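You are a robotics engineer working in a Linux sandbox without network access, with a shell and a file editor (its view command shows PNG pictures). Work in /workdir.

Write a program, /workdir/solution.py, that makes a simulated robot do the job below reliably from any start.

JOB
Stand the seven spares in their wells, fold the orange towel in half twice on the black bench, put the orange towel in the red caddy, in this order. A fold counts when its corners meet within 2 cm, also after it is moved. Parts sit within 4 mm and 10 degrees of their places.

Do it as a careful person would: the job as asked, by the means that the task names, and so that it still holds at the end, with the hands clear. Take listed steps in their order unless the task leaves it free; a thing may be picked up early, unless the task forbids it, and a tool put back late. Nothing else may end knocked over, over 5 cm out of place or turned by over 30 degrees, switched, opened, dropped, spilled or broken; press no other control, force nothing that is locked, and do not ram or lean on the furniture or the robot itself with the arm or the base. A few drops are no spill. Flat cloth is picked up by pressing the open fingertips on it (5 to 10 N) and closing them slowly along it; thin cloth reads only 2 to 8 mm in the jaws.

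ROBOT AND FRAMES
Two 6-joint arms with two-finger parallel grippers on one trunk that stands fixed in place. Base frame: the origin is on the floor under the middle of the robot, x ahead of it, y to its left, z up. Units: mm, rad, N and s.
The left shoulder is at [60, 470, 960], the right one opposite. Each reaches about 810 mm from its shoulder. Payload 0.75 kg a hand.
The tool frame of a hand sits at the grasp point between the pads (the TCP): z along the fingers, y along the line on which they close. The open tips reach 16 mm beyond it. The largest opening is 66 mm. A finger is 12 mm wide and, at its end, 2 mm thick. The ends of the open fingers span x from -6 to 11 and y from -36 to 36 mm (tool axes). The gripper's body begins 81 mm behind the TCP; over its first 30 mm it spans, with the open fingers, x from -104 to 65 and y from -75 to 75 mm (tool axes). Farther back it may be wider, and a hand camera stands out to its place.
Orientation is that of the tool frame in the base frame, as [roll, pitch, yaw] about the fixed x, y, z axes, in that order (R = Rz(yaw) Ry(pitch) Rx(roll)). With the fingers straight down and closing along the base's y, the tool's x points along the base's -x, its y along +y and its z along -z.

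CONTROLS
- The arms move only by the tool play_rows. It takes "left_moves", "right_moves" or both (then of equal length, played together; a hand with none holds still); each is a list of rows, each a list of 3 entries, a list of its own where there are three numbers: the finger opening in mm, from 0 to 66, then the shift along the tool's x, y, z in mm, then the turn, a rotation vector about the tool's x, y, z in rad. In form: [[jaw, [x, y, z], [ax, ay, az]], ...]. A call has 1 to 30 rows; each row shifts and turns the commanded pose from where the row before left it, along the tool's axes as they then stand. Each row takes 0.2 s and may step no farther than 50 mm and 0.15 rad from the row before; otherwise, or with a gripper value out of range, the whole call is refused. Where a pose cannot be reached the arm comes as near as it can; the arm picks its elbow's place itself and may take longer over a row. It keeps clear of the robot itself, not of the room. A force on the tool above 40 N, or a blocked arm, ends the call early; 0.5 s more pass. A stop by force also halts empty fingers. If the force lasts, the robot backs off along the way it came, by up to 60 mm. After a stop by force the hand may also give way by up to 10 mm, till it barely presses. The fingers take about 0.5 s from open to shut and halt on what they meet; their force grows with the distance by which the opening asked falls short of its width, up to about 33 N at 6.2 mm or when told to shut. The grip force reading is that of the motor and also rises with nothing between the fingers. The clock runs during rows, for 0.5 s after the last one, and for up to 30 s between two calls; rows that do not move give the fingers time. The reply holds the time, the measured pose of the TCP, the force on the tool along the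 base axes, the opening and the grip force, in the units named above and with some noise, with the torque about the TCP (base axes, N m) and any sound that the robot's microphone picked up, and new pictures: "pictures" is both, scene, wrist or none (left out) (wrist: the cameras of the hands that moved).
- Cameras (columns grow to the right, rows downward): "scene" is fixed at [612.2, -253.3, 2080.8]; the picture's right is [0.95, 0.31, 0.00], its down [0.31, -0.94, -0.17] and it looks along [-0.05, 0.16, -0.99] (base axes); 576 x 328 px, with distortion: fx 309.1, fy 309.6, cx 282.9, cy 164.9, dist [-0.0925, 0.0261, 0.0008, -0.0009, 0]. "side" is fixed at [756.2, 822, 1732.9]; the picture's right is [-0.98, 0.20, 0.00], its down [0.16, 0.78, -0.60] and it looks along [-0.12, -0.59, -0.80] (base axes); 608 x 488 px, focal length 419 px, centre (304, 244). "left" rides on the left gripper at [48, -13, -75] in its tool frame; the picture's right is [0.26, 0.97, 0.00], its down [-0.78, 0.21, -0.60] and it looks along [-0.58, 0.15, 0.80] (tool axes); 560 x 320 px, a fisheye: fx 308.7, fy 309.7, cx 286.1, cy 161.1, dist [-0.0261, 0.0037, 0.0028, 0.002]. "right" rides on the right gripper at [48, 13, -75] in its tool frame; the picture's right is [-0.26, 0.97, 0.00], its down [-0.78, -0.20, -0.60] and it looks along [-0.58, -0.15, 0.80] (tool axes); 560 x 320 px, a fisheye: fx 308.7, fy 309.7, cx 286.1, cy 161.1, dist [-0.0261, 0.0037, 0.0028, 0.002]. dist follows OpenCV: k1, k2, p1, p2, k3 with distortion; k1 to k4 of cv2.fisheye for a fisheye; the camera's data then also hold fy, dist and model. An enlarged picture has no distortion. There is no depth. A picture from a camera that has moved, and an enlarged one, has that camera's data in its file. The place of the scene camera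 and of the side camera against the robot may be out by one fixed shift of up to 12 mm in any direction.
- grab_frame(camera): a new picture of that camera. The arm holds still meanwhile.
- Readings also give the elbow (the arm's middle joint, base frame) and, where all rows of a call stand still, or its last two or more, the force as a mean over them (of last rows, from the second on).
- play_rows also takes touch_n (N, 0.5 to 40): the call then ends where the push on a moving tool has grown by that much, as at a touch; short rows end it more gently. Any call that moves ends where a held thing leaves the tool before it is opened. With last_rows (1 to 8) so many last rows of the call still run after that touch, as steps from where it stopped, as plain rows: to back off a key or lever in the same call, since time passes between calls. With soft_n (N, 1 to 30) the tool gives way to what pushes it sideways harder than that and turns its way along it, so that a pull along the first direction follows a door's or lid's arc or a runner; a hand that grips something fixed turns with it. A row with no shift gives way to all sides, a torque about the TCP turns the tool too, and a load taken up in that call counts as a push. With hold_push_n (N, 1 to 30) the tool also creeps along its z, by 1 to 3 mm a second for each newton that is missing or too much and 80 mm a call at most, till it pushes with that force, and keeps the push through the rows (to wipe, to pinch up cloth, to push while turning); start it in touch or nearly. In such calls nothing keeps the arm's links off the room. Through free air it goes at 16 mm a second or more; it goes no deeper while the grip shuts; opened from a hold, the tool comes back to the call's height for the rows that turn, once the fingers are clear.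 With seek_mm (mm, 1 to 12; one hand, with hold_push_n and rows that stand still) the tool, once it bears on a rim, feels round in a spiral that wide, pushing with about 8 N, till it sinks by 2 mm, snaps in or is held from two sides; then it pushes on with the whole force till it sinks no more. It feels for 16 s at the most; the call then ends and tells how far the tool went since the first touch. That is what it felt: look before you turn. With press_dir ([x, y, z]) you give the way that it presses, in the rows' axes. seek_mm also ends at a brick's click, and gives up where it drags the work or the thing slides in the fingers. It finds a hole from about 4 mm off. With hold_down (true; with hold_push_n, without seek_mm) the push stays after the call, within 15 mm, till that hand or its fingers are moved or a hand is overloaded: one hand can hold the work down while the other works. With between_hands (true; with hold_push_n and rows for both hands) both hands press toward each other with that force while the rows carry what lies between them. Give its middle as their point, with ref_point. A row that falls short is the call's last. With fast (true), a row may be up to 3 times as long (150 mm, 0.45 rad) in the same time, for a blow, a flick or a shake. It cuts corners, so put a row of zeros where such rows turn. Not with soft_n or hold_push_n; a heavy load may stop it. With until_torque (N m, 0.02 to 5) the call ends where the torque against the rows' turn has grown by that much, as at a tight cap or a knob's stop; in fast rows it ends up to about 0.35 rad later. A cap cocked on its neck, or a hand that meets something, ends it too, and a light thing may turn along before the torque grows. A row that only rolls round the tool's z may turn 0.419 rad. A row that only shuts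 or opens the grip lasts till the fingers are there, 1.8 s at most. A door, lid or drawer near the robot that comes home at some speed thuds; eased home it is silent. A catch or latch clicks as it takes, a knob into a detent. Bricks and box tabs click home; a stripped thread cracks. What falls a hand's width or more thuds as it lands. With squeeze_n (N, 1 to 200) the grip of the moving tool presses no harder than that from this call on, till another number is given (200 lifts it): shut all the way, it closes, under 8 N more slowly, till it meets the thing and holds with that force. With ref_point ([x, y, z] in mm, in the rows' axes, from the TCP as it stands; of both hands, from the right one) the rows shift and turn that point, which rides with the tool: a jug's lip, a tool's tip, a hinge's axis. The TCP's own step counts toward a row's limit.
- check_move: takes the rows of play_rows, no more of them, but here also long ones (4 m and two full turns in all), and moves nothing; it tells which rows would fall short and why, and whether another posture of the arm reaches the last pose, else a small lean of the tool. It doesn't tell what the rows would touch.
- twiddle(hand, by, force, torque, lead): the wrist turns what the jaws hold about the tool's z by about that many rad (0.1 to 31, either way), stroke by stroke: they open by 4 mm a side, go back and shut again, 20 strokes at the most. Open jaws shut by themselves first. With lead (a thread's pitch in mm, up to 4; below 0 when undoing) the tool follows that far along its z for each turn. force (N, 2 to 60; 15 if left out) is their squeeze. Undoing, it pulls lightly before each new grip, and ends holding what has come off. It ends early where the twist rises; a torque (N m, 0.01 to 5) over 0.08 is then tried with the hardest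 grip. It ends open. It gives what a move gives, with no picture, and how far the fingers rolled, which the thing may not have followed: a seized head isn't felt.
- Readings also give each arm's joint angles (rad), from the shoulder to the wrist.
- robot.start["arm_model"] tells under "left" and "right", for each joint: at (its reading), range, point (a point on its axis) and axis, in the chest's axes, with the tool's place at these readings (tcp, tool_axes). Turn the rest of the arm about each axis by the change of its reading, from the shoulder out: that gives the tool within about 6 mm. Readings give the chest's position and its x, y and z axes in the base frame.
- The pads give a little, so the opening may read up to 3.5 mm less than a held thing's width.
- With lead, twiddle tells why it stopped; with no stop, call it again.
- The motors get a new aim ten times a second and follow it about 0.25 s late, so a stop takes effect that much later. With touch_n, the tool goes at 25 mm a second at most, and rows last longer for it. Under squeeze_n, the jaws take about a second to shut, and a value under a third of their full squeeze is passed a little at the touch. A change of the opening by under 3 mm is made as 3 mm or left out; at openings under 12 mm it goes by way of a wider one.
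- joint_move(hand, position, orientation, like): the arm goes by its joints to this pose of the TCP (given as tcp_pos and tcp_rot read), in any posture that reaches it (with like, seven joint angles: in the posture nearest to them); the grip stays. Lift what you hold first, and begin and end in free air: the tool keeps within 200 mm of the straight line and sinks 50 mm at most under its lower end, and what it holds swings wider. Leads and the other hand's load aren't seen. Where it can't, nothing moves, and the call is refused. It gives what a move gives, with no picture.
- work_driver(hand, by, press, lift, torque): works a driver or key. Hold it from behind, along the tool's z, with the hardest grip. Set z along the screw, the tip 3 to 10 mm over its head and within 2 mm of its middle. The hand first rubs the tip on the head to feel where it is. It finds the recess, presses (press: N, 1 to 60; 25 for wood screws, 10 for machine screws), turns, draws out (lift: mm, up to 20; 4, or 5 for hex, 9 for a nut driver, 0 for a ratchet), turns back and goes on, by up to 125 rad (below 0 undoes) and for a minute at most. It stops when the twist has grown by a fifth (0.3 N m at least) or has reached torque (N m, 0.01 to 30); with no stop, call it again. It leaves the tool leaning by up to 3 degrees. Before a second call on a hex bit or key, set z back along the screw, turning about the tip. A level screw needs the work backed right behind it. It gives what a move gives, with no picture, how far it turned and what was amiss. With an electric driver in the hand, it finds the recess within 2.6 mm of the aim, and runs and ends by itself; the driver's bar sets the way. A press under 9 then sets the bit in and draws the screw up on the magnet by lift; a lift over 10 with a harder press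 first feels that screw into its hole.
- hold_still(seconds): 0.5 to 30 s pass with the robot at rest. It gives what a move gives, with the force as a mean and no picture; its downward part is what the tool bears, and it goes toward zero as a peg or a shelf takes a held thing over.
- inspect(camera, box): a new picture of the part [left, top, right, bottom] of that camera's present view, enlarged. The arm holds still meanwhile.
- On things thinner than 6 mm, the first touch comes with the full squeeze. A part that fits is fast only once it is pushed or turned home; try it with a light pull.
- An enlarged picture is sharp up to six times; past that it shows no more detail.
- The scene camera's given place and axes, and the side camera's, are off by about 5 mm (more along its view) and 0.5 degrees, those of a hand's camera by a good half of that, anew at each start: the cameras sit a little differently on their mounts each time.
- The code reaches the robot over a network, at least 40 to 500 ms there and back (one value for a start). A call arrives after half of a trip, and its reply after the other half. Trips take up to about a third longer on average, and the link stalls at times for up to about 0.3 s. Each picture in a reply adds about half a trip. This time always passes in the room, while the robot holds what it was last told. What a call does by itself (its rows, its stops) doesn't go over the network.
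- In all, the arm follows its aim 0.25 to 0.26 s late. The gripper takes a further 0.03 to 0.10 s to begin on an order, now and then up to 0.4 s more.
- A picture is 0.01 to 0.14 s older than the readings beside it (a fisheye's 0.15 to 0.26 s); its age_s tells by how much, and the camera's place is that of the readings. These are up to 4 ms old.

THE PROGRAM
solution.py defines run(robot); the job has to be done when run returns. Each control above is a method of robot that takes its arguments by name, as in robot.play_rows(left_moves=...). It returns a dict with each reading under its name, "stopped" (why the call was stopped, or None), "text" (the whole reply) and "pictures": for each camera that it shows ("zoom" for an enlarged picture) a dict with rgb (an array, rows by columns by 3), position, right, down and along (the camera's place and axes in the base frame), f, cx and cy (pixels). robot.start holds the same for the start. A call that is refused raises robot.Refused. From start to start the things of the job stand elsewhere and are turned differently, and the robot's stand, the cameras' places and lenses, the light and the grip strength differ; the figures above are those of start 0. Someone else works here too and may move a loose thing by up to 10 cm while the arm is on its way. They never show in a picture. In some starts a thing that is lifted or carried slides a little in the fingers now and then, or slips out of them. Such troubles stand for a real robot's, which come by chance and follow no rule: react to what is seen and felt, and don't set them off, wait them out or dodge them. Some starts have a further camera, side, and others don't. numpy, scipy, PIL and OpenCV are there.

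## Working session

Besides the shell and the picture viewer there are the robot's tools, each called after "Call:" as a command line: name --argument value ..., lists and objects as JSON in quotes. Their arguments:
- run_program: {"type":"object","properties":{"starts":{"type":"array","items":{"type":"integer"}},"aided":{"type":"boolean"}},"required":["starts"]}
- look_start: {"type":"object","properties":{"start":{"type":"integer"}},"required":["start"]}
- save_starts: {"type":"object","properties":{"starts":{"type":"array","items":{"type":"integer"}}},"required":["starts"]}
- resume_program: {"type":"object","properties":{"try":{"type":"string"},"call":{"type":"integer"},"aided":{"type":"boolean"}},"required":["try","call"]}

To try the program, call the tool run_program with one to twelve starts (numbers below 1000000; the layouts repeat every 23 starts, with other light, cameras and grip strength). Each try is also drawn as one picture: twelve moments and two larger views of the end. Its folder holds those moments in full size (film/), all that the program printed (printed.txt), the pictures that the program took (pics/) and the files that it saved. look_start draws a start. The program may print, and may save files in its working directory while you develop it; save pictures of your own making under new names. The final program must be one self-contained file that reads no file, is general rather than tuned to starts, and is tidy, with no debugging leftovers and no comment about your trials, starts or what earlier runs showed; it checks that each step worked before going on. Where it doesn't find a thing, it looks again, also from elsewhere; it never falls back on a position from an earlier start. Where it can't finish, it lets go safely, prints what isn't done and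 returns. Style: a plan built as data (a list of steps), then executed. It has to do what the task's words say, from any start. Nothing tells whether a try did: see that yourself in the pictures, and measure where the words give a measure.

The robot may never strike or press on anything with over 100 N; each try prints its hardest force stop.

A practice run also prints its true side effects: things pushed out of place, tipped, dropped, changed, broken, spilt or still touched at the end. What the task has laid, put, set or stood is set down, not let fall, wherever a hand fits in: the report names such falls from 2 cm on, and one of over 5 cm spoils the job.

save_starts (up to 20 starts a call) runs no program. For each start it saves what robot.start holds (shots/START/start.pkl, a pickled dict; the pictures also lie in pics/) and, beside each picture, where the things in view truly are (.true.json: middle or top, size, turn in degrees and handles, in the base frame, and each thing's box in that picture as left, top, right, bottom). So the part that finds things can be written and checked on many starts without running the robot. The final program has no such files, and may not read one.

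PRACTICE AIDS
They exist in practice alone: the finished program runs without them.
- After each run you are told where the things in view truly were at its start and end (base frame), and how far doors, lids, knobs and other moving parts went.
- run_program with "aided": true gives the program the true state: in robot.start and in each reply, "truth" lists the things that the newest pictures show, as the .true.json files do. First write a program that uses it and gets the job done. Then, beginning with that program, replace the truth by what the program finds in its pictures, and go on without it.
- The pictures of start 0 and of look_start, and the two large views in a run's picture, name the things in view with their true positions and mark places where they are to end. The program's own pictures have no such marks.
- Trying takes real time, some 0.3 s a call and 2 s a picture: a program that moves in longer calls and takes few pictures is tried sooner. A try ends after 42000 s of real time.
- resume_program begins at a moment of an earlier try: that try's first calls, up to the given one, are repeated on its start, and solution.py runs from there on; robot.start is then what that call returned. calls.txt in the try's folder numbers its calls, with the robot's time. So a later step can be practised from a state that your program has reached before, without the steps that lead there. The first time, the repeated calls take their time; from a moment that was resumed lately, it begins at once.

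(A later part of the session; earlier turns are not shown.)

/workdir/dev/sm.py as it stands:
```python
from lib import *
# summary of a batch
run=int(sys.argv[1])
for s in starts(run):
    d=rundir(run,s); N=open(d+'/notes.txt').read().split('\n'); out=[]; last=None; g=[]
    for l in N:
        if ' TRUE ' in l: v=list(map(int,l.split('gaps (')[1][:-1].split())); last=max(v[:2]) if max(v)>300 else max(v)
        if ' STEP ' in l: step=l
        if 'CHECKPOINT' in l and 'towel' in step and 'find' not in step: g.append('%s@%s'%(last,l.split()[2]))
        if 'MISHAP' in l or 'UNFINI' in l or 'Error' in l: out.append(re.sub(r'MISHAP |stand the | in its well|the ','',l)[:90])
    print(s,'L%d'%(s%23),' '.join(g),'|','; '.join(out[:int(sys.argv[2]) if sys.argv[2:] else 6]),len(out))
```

Call:
run_program --starts '[5,47,50,115,121,122,125,127,128,129,131,133]' --aided true

```text
start 5: the program did not end by itself; ended at 99 s after 55 calls; force stops 0; side effects: none; picture: runs/046_start5/film.png
truly, at the start (base frame, mm): grease pot middle [325.0, 302.0, 762.0], turned -62.0 degrees; small descaler bottle middle [519.0, 427.0, 780.0], turned -102.0 degrees; yellow thermostat carton middle [279.0, 387.0, 773.0], turned 71.0 degrees; drain valve middle [569.0, 349.0, 766.0], turned -110.0 degrees; anode rod middle [440.0, 438.0, 786.0], turned -76.0 degrees; sealant stick middle [526.0, 491.0, 774.0], turned 84.0 degrees; blue lamp carton middle [648.0, 123.0, 765.0], turned -68.0 degrees; orange towel middle [436.0, 16.0, 742.0], its own corners [[312.0, -186.0, 741.0], [564.0, -180.0, 743.0], [554.0, 217.0, 741.0], [310.0, 213.0, 741.0]], 97% lying open; black bench top [534.0, -29.0, 738.0], turned -94.0 degrees; red caddy top [372.0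, -415.0, 742.0], turned -94.0 degrees; red caddy middle [375.0, -379.0, 753.0], turned -94.0 degrees
truly, at the end (base frame, mm): grease pot middle [325.0, 302.0, 762.0], turned -62.0 degrees; small descaler bottle middle [519.0, 427.0, 780.0], turned -102.0 degrees; yellow thermostat carton middle [279.0, 387.0, 773.0], turned 71.0 degrees; drain valve middle [569.0, 349.0, 766.0], turned -110.0 degrees; anode rod middle [440.0, 438.0, 786.0], turned -76.0 degrees; sealant stick middle [526.0, 491.0, 774.0], turned 84.0 degrees; blue lamp carton middle [648.0, 123.0, 765.0], turned -68.0 degrees; orange towel middle [436.0, 16.0, 742.0], its own corners [[312.0, -186.0, 741.0], [564.0, -180.0, 743.0], [554.0, 217.0, 741.0], [310.0, 213.0, 741.0]], 97% lying open; black bench top [534.0, -29.0, 738.0], turned -94.0 degrees; red caddy top [372.0, -415.0, 742.0], turned -94.0 degrees; red caddy middle [375.0, -379.0, 753.0], turned -94.0 degrees

start 47: the program ran to its end; ended at 1094 s after 626 calls; force stops 0; side effects: none; picture: runs/046_start47/film.png
truly, at the start (base frame, mm): grease pot middle [609.0, 338.0, 765.0], turned 177.0 degrees; small descaler bottle middle [305.0, 315.0, 783.0], turned -118.0 degrees; yellow thermostat carton middle [424.0, 338.0, 776.0], turned -13.0 degrees; drain valve middle [415.0, 518.0, 769.0], turned 112.0 degrees; anode rod middle [431.0, 416.0, 790.0], turned -47.0 degrees; sealant stick middle [582.0, 497.0, 777.0], turned -133.0 degrees; blue lamp carton middle [466.0, 516.0, 769.0], turned 95.0 degrees; orange towel middle [422.0, 80.0, 746.0], its own corners [[326.0, -136.0, 744.0], [576.0, -97.0, 746.0], [514.0, 296.0, 744.0], [272.0, 259.0, 744.0]], 97% lying open; black bench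 top [631.0, 43.0, 741.0], turned -85.0 degrees; red caddy top [531.0, -363.0, 745.0], turned -85.0 degrees; red caddy middle [528.0, -327.0, 756.0], turned -85.0 degrees
truly, at the end (base frame, mm): grease pot middle [656.0, -203.0, 769.0], turned 106.0 degrees; small descaler bottle middle [603.0, -208.0, 787.0], turned -172.0 degrees; yellow thermostat carton middle [557.0, -212.0, 780.0], turned -85.0 degrees; drain valve middle [510.0, -216.0, 773.0], turned 3.0 degrees; anode rod middle [465.0, -220.0, 794.0], turned -108.0 degrees; sealant stick middle [422.0, -224.0, 781.0], turned 151.0 degrees; blue lamp carton middle [378.0, -228.0, 773.0], turned 5.0 degrees; orange towel middle [422.0, 80.0, 746.0], its own corners [[326.0, -136.0, 744.0], [576.0, -97.0, 746.0], [514.0, 296.0, 744.0], [272.0, 259.0, 744.0]], 97% lying open; black bench top [631.0, 43.0, 741.0], turned -85.0 degrees; red caddy top [531.0, -363.0, 745.0], turned -85.0 degrees
While trying to stand the thermostat carton in its well: the thermostat carton isn't where it was seen
While trying to stand the thermostat carton in its well: the thermostat carton isn't where it was seen
While trying to stand the drain valve in its well: the left hand lost its hold
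UNFINISHED fold the towel in half along its length the towel doesn't lie flat

start 50: the program did not end by itself; ended at 83 s after 52 calls; force stops 0; side effects: none; picture: runs/046_start50/film.png
truly, at the start (base frame, mm): grease pot middle [420.0, 323.0, 755.0], turned 46.0 degrees; small descaler bottle middle [289.0, 490.0, 773.0], turned 40.0 degrees; yellow thermostat carton middle [391.0, 439.0, 766.0], turned 123.0 degrees; drain valve middle [294.0, 571.0, 759.0], turned 87.0 degrees; anode rod middle [275.0, 391.0, 780.0], turned -94.0 degrees; sealant stick middle [702.0, 420.0, 767.0], turned -34.0 degrees; blue lamp carton middle [571.0, 434.0, 759.0], turned 19.0 degrees; orange towel middle [449.0, 48.0, 736.0], its own corners [[339.0, -162.0, 734.0], [591.0, -139.0, 736.0], [554.0, 257.0, 734.0], [311.0, 236.0, 734.0]], 97% lying open; black bench top [588.0, 26.0, 731.0], turned -89.0 degrees; red caddy top [460.0, -372.0, 735.0], turned -89.0 degrees; red caddy middle [459.0, -336.0, 746.0], turned -89.0 degrees
truly, at the end (base frame, mm): grease pot middle [420.0, 323.0, 755.0], turned 46.0 degrees; small descaler bottle middle [289.0, 490.0, 773.0], turned 40.0 degrees; yellow thermostat carton middle [391.0, 439.0, 766.0], turned 123.0 degrees; drain valve middle [294.0, 571.0, 759.0], turned 87.0 degrees; anode rod middle [275.0, 391.0, 780.0], turned -94.0 degrees; sealant stick middle [702.0, 420.0, 767.0], turned -34.0 degrees; blue lamp carton middle [571.0, 434.0, 759.0], turned 19.0 degrees; orange towel middle [449.0, 48.0, 736.0], its own corners [[339.0, -162.0, 734.0], [591.0, -139.0, 736.0], [554.0, 257.0, 734.0], [311.0, 236.0, 734.0]], 97% lying open; black bench top [588.0, 26.0, 731.0], turned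 -89.0 degrees; red caddy top [460.0, -372.0, 735.0], turned -89.0 degrees

start 115: the program ran to its end; ended at 1083 s after 564 calls; force stops 0; side effects: none; picture: runs/046_start115/film.png
truly, at the start (base frame, mm): grease pot middle [616.0, 389.0, 765.0], turned 169.0 degrees; small descaler bottle middle [665.0, 169.0, 783.0], turned -12.0 degrees; yellow thermostat carton middle [484.0, 342.0, 776.0], turned 51.0 degrees; drain valve middle [375.0, 391.0, 769.0], turned 23.0 degrees; anode rod middle [540.0, 325.0, 790.0], turned -77.0 degrees; sealant stick middle [389.0, 493.0, 777.0], turned 89.0 degrees; blue lamp carton middle [492.0, 274.0, 769.0], turned 52.0 degrees; orange towel middle [505.0, 7.0, 746.0], its own corners [[385.0, -198.0, 744.0], [638.0, -187.0, 746.0], [619.0, 211.0, 744.0], [375.0, 200.0, 744.0]], 97% lying open; black bench top [664.0, -25.0, 741.0], turned -92.0 degrees; red caddy top [513.0, -415.0, 745.0], turned -92.0 degrees; red caddy middle [515.0, -379.0, 756.0], turned -92.0 degrees
truly, at the end (base frame, mm): grease pot middle [659.0, -274.0, 769.0], turned 122.0 degrees; small descaler bottle middle [604.0, -271.0, 787.0], turned -45.0 degrees; yellow thermostat carton middle [558.0, -270.0, 780.0], turned 88.0 degrees; drain valve middle [512.0, -267.0, 773.0], turned -52.0 degrees; anode rod middle [467.0, -266.0, 794.0], turned -141.0 degrees; sealant stick middle [423.0, -264.0, 781.0], turned 25.0 degrees; blue lamp carton middle [379.0, -262.0, 773.0], turned -3.0 degrees; orange towel middle [403.0, 118.0, 756.0], its own corners [[335.0, 38.0, 749.0], [341.0, 33.0, 744.0], [338.0, 36.0, 778.0], [328.0, 36.0, 769.0]], 28% lying open; black bench top [664.0, -25.0, 741.0], turned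 -92.0 degrees; red caddy top [513.0, -415.0, 745.0], turned -92.0 degrees
While trying to stand the thermostat carton in its well: the right hand lost its hold
While trying to fold the towel in half across: the towel's ends don't meet
UNFINISHED fold the towel in half across the towel doesn't lie in half

start 121: the program did not end by itself; ended at 79 s after 58 calls; force stops 0; side effects: none; picture: runs/046_start121/film.png
truly, at the start (base frame, mm): grease pot middle [499.0, 285.0, 767.0], turned 77.0 degrees; small descaler bottle middle [423.0, 320.0, 785.0], turned -180.0 degrees; yellow thermostat carton middle [712.0, 208.0, 778.0], turned -84.0 degrees; drain valve middle [441.0, 455.0, 771.0], turned -147.0 degrees; anode rod middle [312.0, 341.0, 791.0], turned -107.0 degrees; sealant stick middle [575.0, 544.0, 779.0], turned 19.0 degrees; blue lamp carton middle [388.0, 443.0, 770.0], turned 57.0 degrees; orange towel middle [418.0, 7.0, 747.0], its own corners [[288.0, -191.0, 746.0], [541.0, -193.0, 748.0], [543.0, 205.0, 746.0], [299.0, 208.0, 746.0]], 97% lying open; black bench top [586.0, -19.0, 743.0], turned -94.0 degrees; red caddy top [425.0, -405.0, 747.0], turned -94.0 degrees; red caddy middle [428.0, -369.0, 758.0], turned -94.0 degrees
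truly, at the end (base frame, mm): grease pot middle [499.0, 285.0, 767.0], turned 77.0 degrees; small descaler bottle middle [423.0, 320.0, 785.0], turned -180.0 degrees; yellow thermostat carton middle [712.0, 208.0, 778.0], turned -84.0 degrees; drain valve middle [441.0, 455.0, 771.0], turned -147.0 degrees; anode rod middle [312.0, 341.0, 791.0], turned -107.0 degrees; sealant stick middle [575.0, 544.0, 779.0], turned 19.0 degrees; blue lamp carton middle [388.0, 443.0, 770.0], turned 57.0 degrees; orange towel middle [418.0, 7.0, 747.0], its own corners [[288.0, -191.0, 746.0], [541.0, -193.0, 748.0], [543.0, 205.0, 746.0], [299.0, 208.0, 746.0]], 97% lying open; black bench top [586.0, -19.0, 743.0], turned -94.0 degrees; red caddy top [425.0, -405.0, 747.0], turned -94.0 degrees; red caddy middle [428.0, -369.0, 758.0], turned -94.0 degrees

start 122: the program did not end by itself; ended at 80 s after 58 calls; force stops 0; side effects: none; picture: runs/046_start122/film.png
truly, at the start (base frame, mm): grease pot middle [394.0, 276.0, 774.0], turned 18.0 degrees; small descaler bottle middle [441.0, 398.0, 792.0], turned 7.0 degrees; yellow thermostat carton middle [599.0, 276.0, 785.0], turned -148.0 degrees; drain valve middle [595.0, 352.0, 778.0], turned -19.0 degrees; anode rod middle [381.0, 449.0, 798.0], turned -53.0 degrees; sealant stick middle [328.0, 491.0, 786.0], turned 149.0 degrees; blue lamp carton middle [569.0, 403.0, 777.0], turned 153.0 degrees; orange towel middle [449.0, 17.0, 754.0], its own corners [[331.0, -188.0, 753.0], [583.0, -175.0, 755.0], [562.0, 222.0, 753.0], [318.0, 210.0, 753.0]], 97% lying open; black bench top [574.0, -6.0, 750.0], turned -92.0 degrees; red caddy top [428.0, -398.0, 754.0], turned -92.0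 degrees; red caddy middle [429.0, -362.0, 765.0], turned -92.0 degrees
truly, at the end (base frame, mm): grease pot middle [394.0, 276.0, 774.0], turned 18.0 degrees; small descaler bottle middle [441.0, 398.0, 792.0], turned 7.0 degrees; yellow thermostat carton middle [599.0, 276.0, 785.0], turned -148.0 degrees; drain valve middle [595.0, 352.0, 778.0], turned -19.0 degrees; anode rod middle [381.0, 449.0, 798.0], turned -53.0 degrees; sealant stick middle [328.0, 491.0, 786.0], turned 149.0 degrees; blue lamp carton middle [569.0, 403.0, 777.0], turned 153.0 degrees; orange towel middle [449.0, 17.0, 754.0], its own corners [[331.0, -188.0, 753.0], [583.0, -175.0, 755.0], [562.0, 222.0, 753.0], [318.0, 210.0, 753.0]], 97% lying open; black bench top [574.0, -6.0, 750.0], turned -92.0 degrees; red caddy top [428.0, -398.0, 754.0], turned -92.0 degrees; red caddy middle [429.0, -362.0, 765.0], turned -92.0 degrees

start 125: the program did not end by itself; ended at 82 s after 55 calls; force stops 0; side effects: none; picture: runs/046_start125/film.png
truly, at the start (base frame, mm): grease pot middle [331.0, 346.0, 758.0], turned 78.0 degrees; small descaler bottle middle [394.0, 554.0, 776.0], turned -109.0 degrees; yellow thermostat carton middle [540.0, 447.0, 769.0], turned -114.0 degrees; drain valve middle [315.0, 418.0, 762.0], turned -159.0 degrees; anode rod middle [503.0, 359.0, 783.0], turned -93.0 degrees; sealant stick middle [426.0, 327.0, 770.0], turned 92.0 degrees; blue lamp carton middle [445.0, 471.0, 762.0], turned 170.0 degrees; orange towel middle [454.0, 78.0, 739.0], its own corners [[359.0, -140.0, 737.0], [609.0, -99.0, 739.0], [543.0, 294.0, 737.0], [302.0, 255.0, 737.0]], 97% lying open; black bench top [628.0, 54.0, 734.0],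 turned -84.0 degrees; red caddy top [535.0, -354.0, 738.0], turned -84.0 degrees; red caddy middle [531.0, -318.0, 749.0], turned -84.0 degrees
truly, at the end (base frame, mm): grease pot middle [331.0, 346.0, 758.0], turned 78.0 degrees; small descaler bottle middle [394.0, 554.0, 776.0], turned -109.0 degrees; yellow thermostat carton middle [540.0, 447.0, 769.0], turned -114.0 degrees; drain valve middle [315.0, 418.0, 762.0], turned -159.0 degrees; anode rod middle [503.0, 359.0, 783.0], turned -93.0 degrees; sealant stick middle [426.0, 327.0, 770.0], turned 92.0 degrees; blue lamp carton middle [445.0, 471.0, 762.0], turned 170.0 degrees; orange towel middle [454.0, 78.0, 739.0], its own corners [[359.0, -140.0, 737.0], [609.0, -99.0, 739.0], [543.0, 294.0, 737.0], [302.0, 255.0, 737.0]], 97% lying open; black bench top [628.0, 54.0, 734.0], turned -84.0 degrees; red caddy top [535.0, -354.0, 738.0], turned -84.0 degrees

start 127: the program did not end by itself; ended at 74 s after 50 calls; force stops 0; side effects: none; picture: runs/046_start127/film.png
truly, at the start (base frame, mm): grease pot middle [695.0, 418.0, 761.0], turned -14.0 degrees; small descaler bottle middle [304.0, 258.0, 779.0], turned -155.0 degrees; yellow thermostat carton middle [543.0, 450.0, 772.0], turned -68.0 degrees; drain valve middle [341.0, 362.0, 765.0], turned 165.0 degrees; anode rod middle [501.0, 248.0, 785.0], turned -63.0 degrees; sealant stick middle [453.0, 283.0, 773.0], turned -33.0 degrees; blue lamp carton middle [443.0, 368.0, 764.0], turned -78.0 degrees; orange towel middle [395.0, -3.0, 741.0], its own corners [[258.0, -196.0, 740.0], [511.0, -207.0, 742.0], [526.0, 191.0, 740.0], [282.0, 201.0, 740.0]], 97% lying open; black bench top [569.0,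 -67.0, 737.0], turned -96.0 degrees; red caddy top [391.0, -446.0, 741.0], turned -96.0 degrees; red caddy middle [395.0, -410.0, 752.0], turned -96.0 degrees
truly, at the end (base frame, mm): grease pot middle [695.0, 418.0, 761.0], turned -14.0 degrees; small descaler bottle middle [304.0, 258.0, 779.0], turned -155.0 degrees; yellow thermostat carton middle [543.0, 450.0, 772.0], turned -68.0 degrees; drain valve middle [341.0, 362.0, 765.0], turned 165.0 degrees; anode rod middle [501.0, 248.0, 785.0], turned -63.0 degrees; sealant stick middle [453.0, 283.0, 773.0], turned -33.0 degrees; blue lamp carton middle [443.0, 368.0, 764.0], turned -78.0 degrees; orange towel middle [395.0, -3.0, 741.0], its own corners [[258.0, -196.0, 740.0], [511.0, -207.0, 742.0], [526.0, 191.0, 740.0], [282.0, 201.0, 740.0]], 97% lying open; black bench top [569.0, -67.0, 737.0], turned -96.0 degrees; red caddy top [391.0, -446.0, 741.0], turned -96.0 degrees; red caddy middle [395.0, -410.0, 752.0], turned -96.0 degrees

start 128: the program ran to its end; ended at 1111 s after 717 calls; force stops 0; side effects: none; picture: runs/046_start128/film.png
truly, at the start (base frame, mm): grease pot middle [488.0, 455.0, 768.0], turned 32.0 degrees; small descaler bottle middle [412.0, 583.0, 786.0], turned 100.0 degrees; yellow thermostat carton middle [469.0, 321.0, 779.0], turned -99.0 degrees; drain valve middle [610.0, 460.0, 772.0], turned -4.0 degrees; anode rod middle [392.0, 468.0, 792.0], turned -104.0 degrees; sealant stick middle [548.0, 486.0, 780.0], turned -2.0 degrees; blue lamp carton middle [270.0, 334.0, 771.0], turned 144.0 degrees; orange towel middle [499.0, 82.0, 748.0], its own corners [[385.0, -126.0, 747.0], [637.0, -108.0, 749.0], [608.0, 289.0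, 747.0], [364.0, 272.0, 747.0]], 96% lying open; black bench top [616.0, 57.0, 744.0], turned -85.0 degrees; red caddy top [515.0, -349.0, 748.0], turned -85.0 degrees; red caddy middle [512.0, -313.0, 759.0], turned -85.0 degrees
truly, at the end (base frame, mm): grease pot middle [642.0, -190.0, 772.0], turned -110.0 degrees; small descaler bottle middle [588.0, -195.0, 790.0], turned 44.0 degrees; yellow thermostat carton middle [541.0, -198.0, 783.0], turned 95.0 degrees; drain valve middle [495.0, -203.0, 776.0], turned -86.0 degrees; anode rod middle [448.0, -207.0, 796.0], turned 159.0 degrees; sealant stick middle [407.0, -210.0, 784.0], turned -86.0 degrees; blue lamp carton middle [362.0, -214.0, 775.0], turned -175.0 degrees; orange towel middle [513.0, -348.0, 759.0], its own corners [[412.0, -305.0, 756.0], [411.0, -309.0, 751.0], [418.0, -302.0, 768.0], [411.0, -307.0, 763.0]], 27% lying open; black bench top [616.0, 57.0, 744.0], turned -85.0 degrees; red caddy top [515.0, -349.0, 748.0], turned -85.0 degrees
While trying to stand the grease pot in its well: the left hand lost its hold
While trying to stand the anode rod in its well: the left hand lost its hold

start 129: the program ran to its end; ended at 1200 s after 725 calls; force stops 0; side effects: none; picture: runs/046_start129/film.png
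truly, at the start (base frame, mm): grease pot middle [398.0, 328.0, 764.0], turned 32.0 degrees; small descaler bottle middle [536.0, 499.0, 782.0], turned 172.0 degrees; yellow thermostat carton middle [472.0, 599.0, 775.0], turned 177.0 degrees; drain valve middle [461.0, 368.0, 768.0], turned 48.0 degrees; anode rod middle [294.0, 340.0, 789.0], turned -89.0 degrees; sealant stick middle [619.0, 225.0, 776.0], turned 8.0 degrees; blue lamp carton middle [447.0, 537.0, 768.0], turned 163.0 degrees; orange towel middle [422.0, 102.0, 745.0], its own corners [[328.0, -115.0, 743.0], [577.0, -74.0, 745.0], [511.0, 318.0, 743.0], [270.0, 279.0, 743.0]], 96% lying open; black bench top [619.0, 60.0, 740.0], turned -83.0 degrees; red caddy top [530.0, -349.0, 744.0], turned -83.0 degrees; red caddy middle [526.0, -313.0, 755.0], turned -83.0 degrees
truly, at the end (base frame, mm): grease pot middle [652.0, -186.0, 768.0], turned -20.0 degrees; small descaler bottle middle [599.0, -192.0, 786.0], turned 88.0 degrees; yellow thermostat carton middle [550.0, -199.0, 779.0], turned 97.0 degrees; drain valve middle [504.0, -204.0, 772.0], turned -21.0 degrees; anode rod middle [460.0, -209.0, 793.0], turned -130.0 degrees; sealant stick middle [417.0, -213.0, 780.0], turned -77.0 degrees; blue lamp carton middle [372.0, -219.0, 772.0], turned 96.0 degrees; orange towel middle [422.0, 102.0, 745.0], its own corners [[327.0, -115.0, 743.0], [577.0, -74.0, 745.0], [511.0, 318.0, 743.0], [270.0, 279.0, 743.0]], 96% lying open; black bench top [619.0, 60.0, 740.0], turned -83.0 degrees; red caddy top [530.0, -348.0, 744.0], turned -83.0 degrees
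While trying to stand the lamp carton in its well: the lamp carton didn't go into its well
While trying to fold the towel in half along its length: the towel isn't where it was seen
While trying to fold the towel in half along its length: the towel isn't where it was seen
While trying to fold the towel in half along its length: the towel isn't where it was seen
While trying to fold the towel in half along its length: the towel isn't where it was seen
While trying to fold the towel in half along its length: the towel isn't where it was seen
UNFINISHED fold the towel in half along its length it went wrong 5 times

start 131: the program ran to its end; ended at 8 s after 10 calls; force stops 0; side effects: none; picture: runs/046_start131/film.png
truly, at the start (base frame, mm): grease pot middle [525.0, 412.0, 763.0], turned 21.0 degrees; small descaler bottle middle [476.0, 337.0, 781.0], turned 155.0 degrees; yellow thermostat carton middle [586.0, 277.0, 774.0], turned 13.0 degrees; drain valve middle [336.0, 286.0, 767.0], turned -19.0 degrees; anode rod middle [385.0, 355.0, 788.0], turned -59.0 degrees; sealant stick middle [492.0, 263.0, 775.0], turned -97.0 degrees; blue lamp carton middle [386.0, 251.0, 767.0], turned -53.0 degrees; orange towel middle [482.0, -49.0, 744.0], its own corners [[363.0, -254.0, 742.0], [616.0, -241.0, 745.0], [596.0, 156.0, 742.0], [352.0, 145.0, 742.0]], 97% lying open; black bench top [612.0, -85.0, 739.0], turned -94.0 degrees; red caddy top [450.0, -470.0, 743.0], turned -94.0 degrees
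truly, at the end (base frame, mm): grease pot middle [525.0, 412.0, 763.0], turned 21.0 degrees; small descaler bottle middle [476.0, 337.0, 781.0], turned 155.0 degrees; yellow thermostat carton middle [586.0, 277.0, 774.0], turned 13.0 degrees; drain valve middle [336.0, 286.0, 767.0], turned -19.0 degrees; anode rod middle [385.0, 355.0, 788.0], turned -59.0 degrees; sealant stick middle [492.0, 263.0, 775.0], turned -97.0 degrees; blue lamp carton middle [386.0, 251.0, 767.0], turned -53.0 degrees; orange towel middle [482.0, -49.0, 744.0], its own corners [[363.0, -254.0, 742.0], [616.0, -241.0, 745.0], [596.0, 156.0, 742.0], [352.0, 145.0, 742.0]], 97% lying open; black bench top [612.0, -85.0, 739.0], turned -94.0 degrees; red caddy top [450.0, -470.0, 743.0], turned -94.0 degrees
UNFINISHED find the red caddy the red caddy was not found

start 133: the program did not end by itself; ended at 83 s after 50 calls; force stops 0; side effects: none; picture: runs/046_start133/film.png
truly, at the start (base frame, mm): grease pot middle [275.0, 309.0, 763.0], turned 30.0 degrees; small descaler bottle middle [410.0, 282.0, 781.0], turned -123.0 degrees; yellow thermostat carton middle [614.0, 379.0, 774.0], turned 113.0 degrees; drain valve middle [499.0, 349.0, 767.0], turned 36.0 degrees; anode rod middle [373.0, 412.0, 788.0], turned -57.0 degrees; sealant stick middle [589.0, 477.0, 775.0], turned -57.0 degrees; blue lamp carton middle [559.0, 413.0, 767.0], turned -156.0 degrees; orange towel middle [461.0, 39.0, 744.0], its own corners [[296.0, -131.0, 742.0], [544.0, -180.0, 744.0], [621.0, 210.0, 742.0], [381.0, 258.0, 742.0]], 97% lying open; black bench top [568.0, -21.0, 739.0], turned -94.0 degrees; red caddy top [407.0, -407.0, 743.0], turned -94.0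 degrees; red caddy middle [409.0, -371.0, 754.0], turned -94.0 degrees
truly, at the end (base frame, mm): grease pot middle [275.0, 309.0, 763.0], turned 30.0 degrees; small descaler bottle middle [410.0, 282.0, 781.0], turned -123.0 degrees; yellow thermostat carton middle [614.0, 379.0, 774.0], turned 113.0 degrees; drain valve middle [499.0, 349.0, 767.0], turned 36.0 degrees; anode rod middle [373.0, 412.0, 788.0], turned -57.0 degrees; sealant stick middle [589.0, 477.0, 775.0], turned -57.0 degrees; blue lamp carton middle [559.0, 413.0, 767.0], turned -156.0 degrees; orange towel middle [461.0, 39.0, 744.0], its own corners [[296.0, -131.0, 742.0], [544.0, -180.0, 744.0], [621.0, 210.0, 742.0], [381.0, 258.0, 742.0]], 97% lying open; black bench top [568.0, -21.0, 739.0], turned -94.0 degrees; red caddy top [407.0, -407.0, 743.0], turned -94.0 degrees; red caddy middle [409.0, -371.0, 754.0], turned -94.0 degrees
```

```bash
cd /workdir/dev; python3 sm.py 46
```

```text
Traceback (most recent call last):
  File "/workdir/dev/sm.py", line 5, in <module>
    d=rundir(run,s); N=open(d+'/notes.txt').read().split('\n'); out=[]; last=None; g=[]
                       ~~~~^^^^^^^^^^^^^^^^
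FileNotFoundError: [Errno 2] No such file or directory: '/workdir/runs/046_start5/notes.txt'
```

```bash
cd /workdir && ls && wc -l src/*.py && ls runs | tail -20 && free -m && cat /sys/fs/cgroup/memory.max 2>/dev/null; cat /sys/fs/cgroup/memory.events 2>/dev/null; df -h . | tail -1
```

```text
__pycache__
dev
m.sh
mk.sh
n.sh
pics
runs
shots
solution.py
src
start0
view
    15 src/00_head.py
   168 src/10_geometry.py
   143 src/20_edges.py
   104 src/30_caddy.py
   148 src/35_spares.py
   138 src/37_spotting.py
   160 src/38_cloth.py
    43 src/40_fingers.py
    62 src/50_kinematics.py
   126 src/60_survey.py
   312 src/70_rig.py
   149 src/80_scene.py
   138 src/82_stock.py
   128 src/84_hops.py
   308 src/86_handling.py
   133 src/88_cloth_handling.py
   159 src/90_towel.py
    43 src/95_plan.py
  2477 total
038_start57
039_start57
040_start57
041_start57
042_start57
043_start57
044_start57
045_start57
046_start115
046_start121
046_start122
046_start125
046_start127
046_start128
046_start129
046_start131
046_start133
046_start47
046_start5
046_start50
               total        used        free      shared  buff/cache   available
Mem:            3984         345        3379          13         486        3639
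Swap:              0           0           0
/dev/vda        252G  6.5G   75G   8% /
```

```bash
cd /workdir && for d in runs/046_start5 runs/046_start121 runs/046_start131; do echo == $d; ls $d; tail -5 $d/printed.txt; tail -3 $d/calls.txt; done; cat mk.sh; cat dev/x_base.py; cat dev/y1.py
```

```text
== runs/046_start5
calls.txt
ck3.pkl
ck34.pkl
ck6.pkl
film
film.png
pics
printed.txt
solution.py
53 97.3 s inspect
54 97.9 s inspect
55 98.4 s inspect
== runs/046_start121
calls.txt
ck3.pkl
ck34.pkl
ck6.pkl
film
film.png
pics
printed.txt
solution.py
56 79.0 s inspect
57 79.2 s inspect
58 79.3 s inspect
== runs/046_start131
calls.txt
film
film.png
log.pkl
notes.txt
pics
printed.txt
solution.py
UNFINISHED find the red caddy the red caddy was not found
8 6.9 s grab_frame
9 7.5 s inspect
10 7.8 s inspect
#!/bin/bash
cd /workdir; cat src/*.py dev/x_base.py dev/$1 > solution.py; echo "$2" >> solution.py; python3 -m py_compile solution.py
import pickle, time, os
LOG=[]
class Rec:
    def __init__(s,robot):
        s.r=robot; s.start=robot.start; s.last=robot.start; s.Refused=robot.Refused
        LOG.append(('start',{},s.strip(robot.start)))
    def strip(s,d):
        o=dict(d); o['pictures']={c:{k:(cv2.imencode('.png',v[...,::-1])[1] if k=='rgb' else v) for k,v in p.items()} for c,p in (d.get('pictures') or {}).items()}
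        return o
    def __getattr__(s,n):
        f=getattr(s.r,n)
        def g(**k):
            t=time.time(); d=f(**k); o=s.strip(d); o['wall']=time.time()-t; LOG.append((n,k,o))
            if 'left_tcp_pos' in d: s.last=d
            return d
        return g
def save(): pickle.dump(LOG,open('log.pkl','wb'))
def tag(**k): LOG[-1][2].update(k)
def rpose(d,h): return Pose(d[h+'_tcp_pos'],Rotation.from_euler('xyz',d[h+'_tcp_rot']).as_matrix())
def xtool(yaw,tilt=0,side=0):
    return about_z(yaw)@turn([side,0,0])@turn([0,-tilt,0])@np.diag([-1.,1,-1])
def xrows(a,b,jaw,step=40,astep=0.12):
    w=turn_of(a.R.T@b.R)
    n=int(max(1,np.ceil(length(b.p-a.p)/step),np.ceil(length(w)/astep)))
    out=[];R=a.R
    for i in range(n):
        out.append([float(jaw),(R.T@(b.p-a.p)/n).tolist(),(w/n).tolist()]); R=R@turn(w/n)
    return out
class X:
    def __init__(s,r,h): s.r=r; s.h=h; s.c=rpose(r.last,h); s.jaw=66
    def go(s,T,still=2,step=40,**k):
        rows=xrows(s.c,T,s.jaw,step)+[[s.jaw,[0,0,0],[0,0,0]]]*still
        while len(rows)>30: s.r.play_rows(**{s.h+'_moves':rows[:30]}); rows=rows[30:]
        d=s.r.play_rows(**{s.h+'_moves':rows},**k); s.c=T; tag(cmd=(s.h,T.p,T.R)); return d
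    def jm(s,T):
        d=s.r.joint_move(hand=s.h,position=T.p.tolist(),orientation=Rotation.from_matrix(T.R).as_euler('xyz').tolist()); s.c=T; tag(cmd=(s.h,T.p,T.R)); return d
def xzoom(r,cam,view,P,rad):
    px=view.pixels(np.array(P,float)); h=rad*view.focal[0]/length(np.array(P)-view.pose.p)
    b=[px[0]-h,px[1]-h,px[0]+h,px[1]+h]
    b=[int(round(np.clip(v,0,m))) for v,m in zip(b,list(view.size)*2)]
    try: return r.inspect(camera=cam,box=b)
    except r.Refused as e: print('refused',b,e)
def truths(d): return {t['name']+('T' if 'top' in t else ''):t for t in d.get('truth',[])}
import warnings; warnings.filterwarnings("ignore",message="Gimbal")
def fmt(a):
    if isinstance(a,Pose): return fmt(a.p)+fmt(np.degrees(Rotation.from_matrix(a.R).as_euler('xyz')))
    if isinstance(a,(float,np.floating)): return '%.2f'%a
    if isinstance(a,np.ndarray): return np.array2string(a,precision=1,suppress_small=True,max_line_width=200).replace('\n','')
    if isinstance(a,(list,tuple)): return '('+' '.join(fmt(x) for x in a)+')'
    return str(a)
def note(*a):
    n=sum(1 for x in LOG if x[0] not in('start','check_move'))
    NOTES.append('[%d] '%n+' '.join(fmt(x) for x in a))
NOTES=[]
def save():
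    pickle.dump(LOG,open('log.pkl','wb')); open('notes.txt','w').write('\n'.join(NOTES)+'\n')
TN={'grease pot':'grease pot','descaler bottle':'small descaler bottle','thermostat carton':'yellow thermostat carton','drain valve':'drain valve','anode rod':'anode rod','sealant stick':'sealant stick','lamp carton':'blue lamp carton'}
def tspare(T,n):
    t=T[TN[n]]; return Pose(t['centre'][:2]+[t['foot_top_z'][0]],about_z(np.radians(t['yaw']+90)))
_wp=Rig.with_pose
def _wp2(self,view,arm):
    v=_wp(self,view,arm); tag(vpose=(v.pose.p,v.pose.R),arm=arm and arm.name,tool=arm and (arm.pose.p,arm.pose.R),width=arm and arm.width,bench=self.survey.bench if 'bench' in self.survey.blocks else None); return v
Rig.with_pose=_wp2
import types,io
class _P(pickle.Pickler):
    def persistent_id(s,o):
        if isinstance(o,Rec): return 'ROBOT'
        if isinstance(o,(type,types.FunctionType)) and globals().get(o.__name__) is o: return o.__name__
def ncalls(): return BASE[0]+sum(1 for x in LOG if x[0] not in('start','check_move'))
BASE=[0]
def checkpoint(w,label=''):
    n=ncalls()
    with open(f'ck{n}.pkl','wb') as f: _P(f).dump(w)
    note('CHECKPOINT',n,label)
def restore(r,run,n):
    class U(pickle.Unpickler):
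        def persistent_load(s,i): return r if i=='ROBOT' else globals()[i]
    w=U(open(f'/workdir/runs/{run}/ck{n}.pkl','rb')).load(); BASE[0]=n; return w
def note(*a): NOTES.append('[%d] '%ncalls()+' '.join(fmt(x) for x in a))
def show(w,p,rad=100):
    if globals().get('SHOW') and 'side' in w.rig.lenses: xzoom(w.rig.robot,'side',w.rig.lenses['side'],p,rad); tag(what='show')
_ft=find_towel
def find_towel(w):
    v=_ft(w); globals().get('SHOW')==2 and tag(what='show'); t=truths(LOG[-1][2]).get('orange towel')
    if t and (t['lies_open']<.94 or len(w.seated)==7):
        c=np.array(t['own_corners']); note('TRUE',(c-[0,0,w.bench]).astype(int).tolist(),t['lies_open'],'gaps',[round(length((c[i]-c[j])[:2])) for i,j in((0,1),(2,3),(1,2),(0,3),(0,2),(1,3))])
    return v
def peek(w,arm,rad=70):
    if globals().get('SHOW'):
        show(w,arm.pose(UP*16),rad); tr(w,arm); w.rig.look(arm); tag(what='show')
def tr(w,arm=None):
    t=truths(LOG[-1][2]).get('orange towel')
    if t and arm: note('true in tool',arm.pose.inverse()(t['own_corners']).round().astype(int).tolist(),arm.width)
    elif t:
        c=np.array(t['own_corners']); note('true',(c-[0,0,w.bench]).astype(int).tolist(),t['lies_open'],'gaps',[round(length((c[i]-c[j])[:2])) for i,j in((0,1),(2,3),(1,2),(0,3),(0,2),(1,3))])
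def variant(*V):
    f='/workdir/dev/counter'; i=int(open(f).read()); open(f,'w').write(str(i+1)); globals().update(V[i%len(V)]); note('VARIANT',V[i%len(V)])
import traceback
def run(robot):
    r=Rec(robot)
    try:
        first=0
        if globals().get("VARIANTS"): variant(*VARIANTS)
        if globals().get('RESUME'):
            run_,n,first=RESUME(robot) if callable(RESUME) else RESUME; w=restore(r,run_,n)
        else: w=Workplace(r)
        for step in PLAN[first:globals().get('UPTO',99)]:
            t=time.time(); c=time.process_time(); note('STEP',step.what)
            try: carry_out(w,step)
            except Unfinished as e: note('UNFINISHED',e); print('UNFINISHED',step.what,e); break
            rough=w.roughness; w.roughness=None; checkpoint(w,'%.0fs'%(time.time()-t)); w.roughness=rough
    except Exception: note(traceback.format_exc()); print(traceback.format_exc()[-600:])
    finally: save()
```

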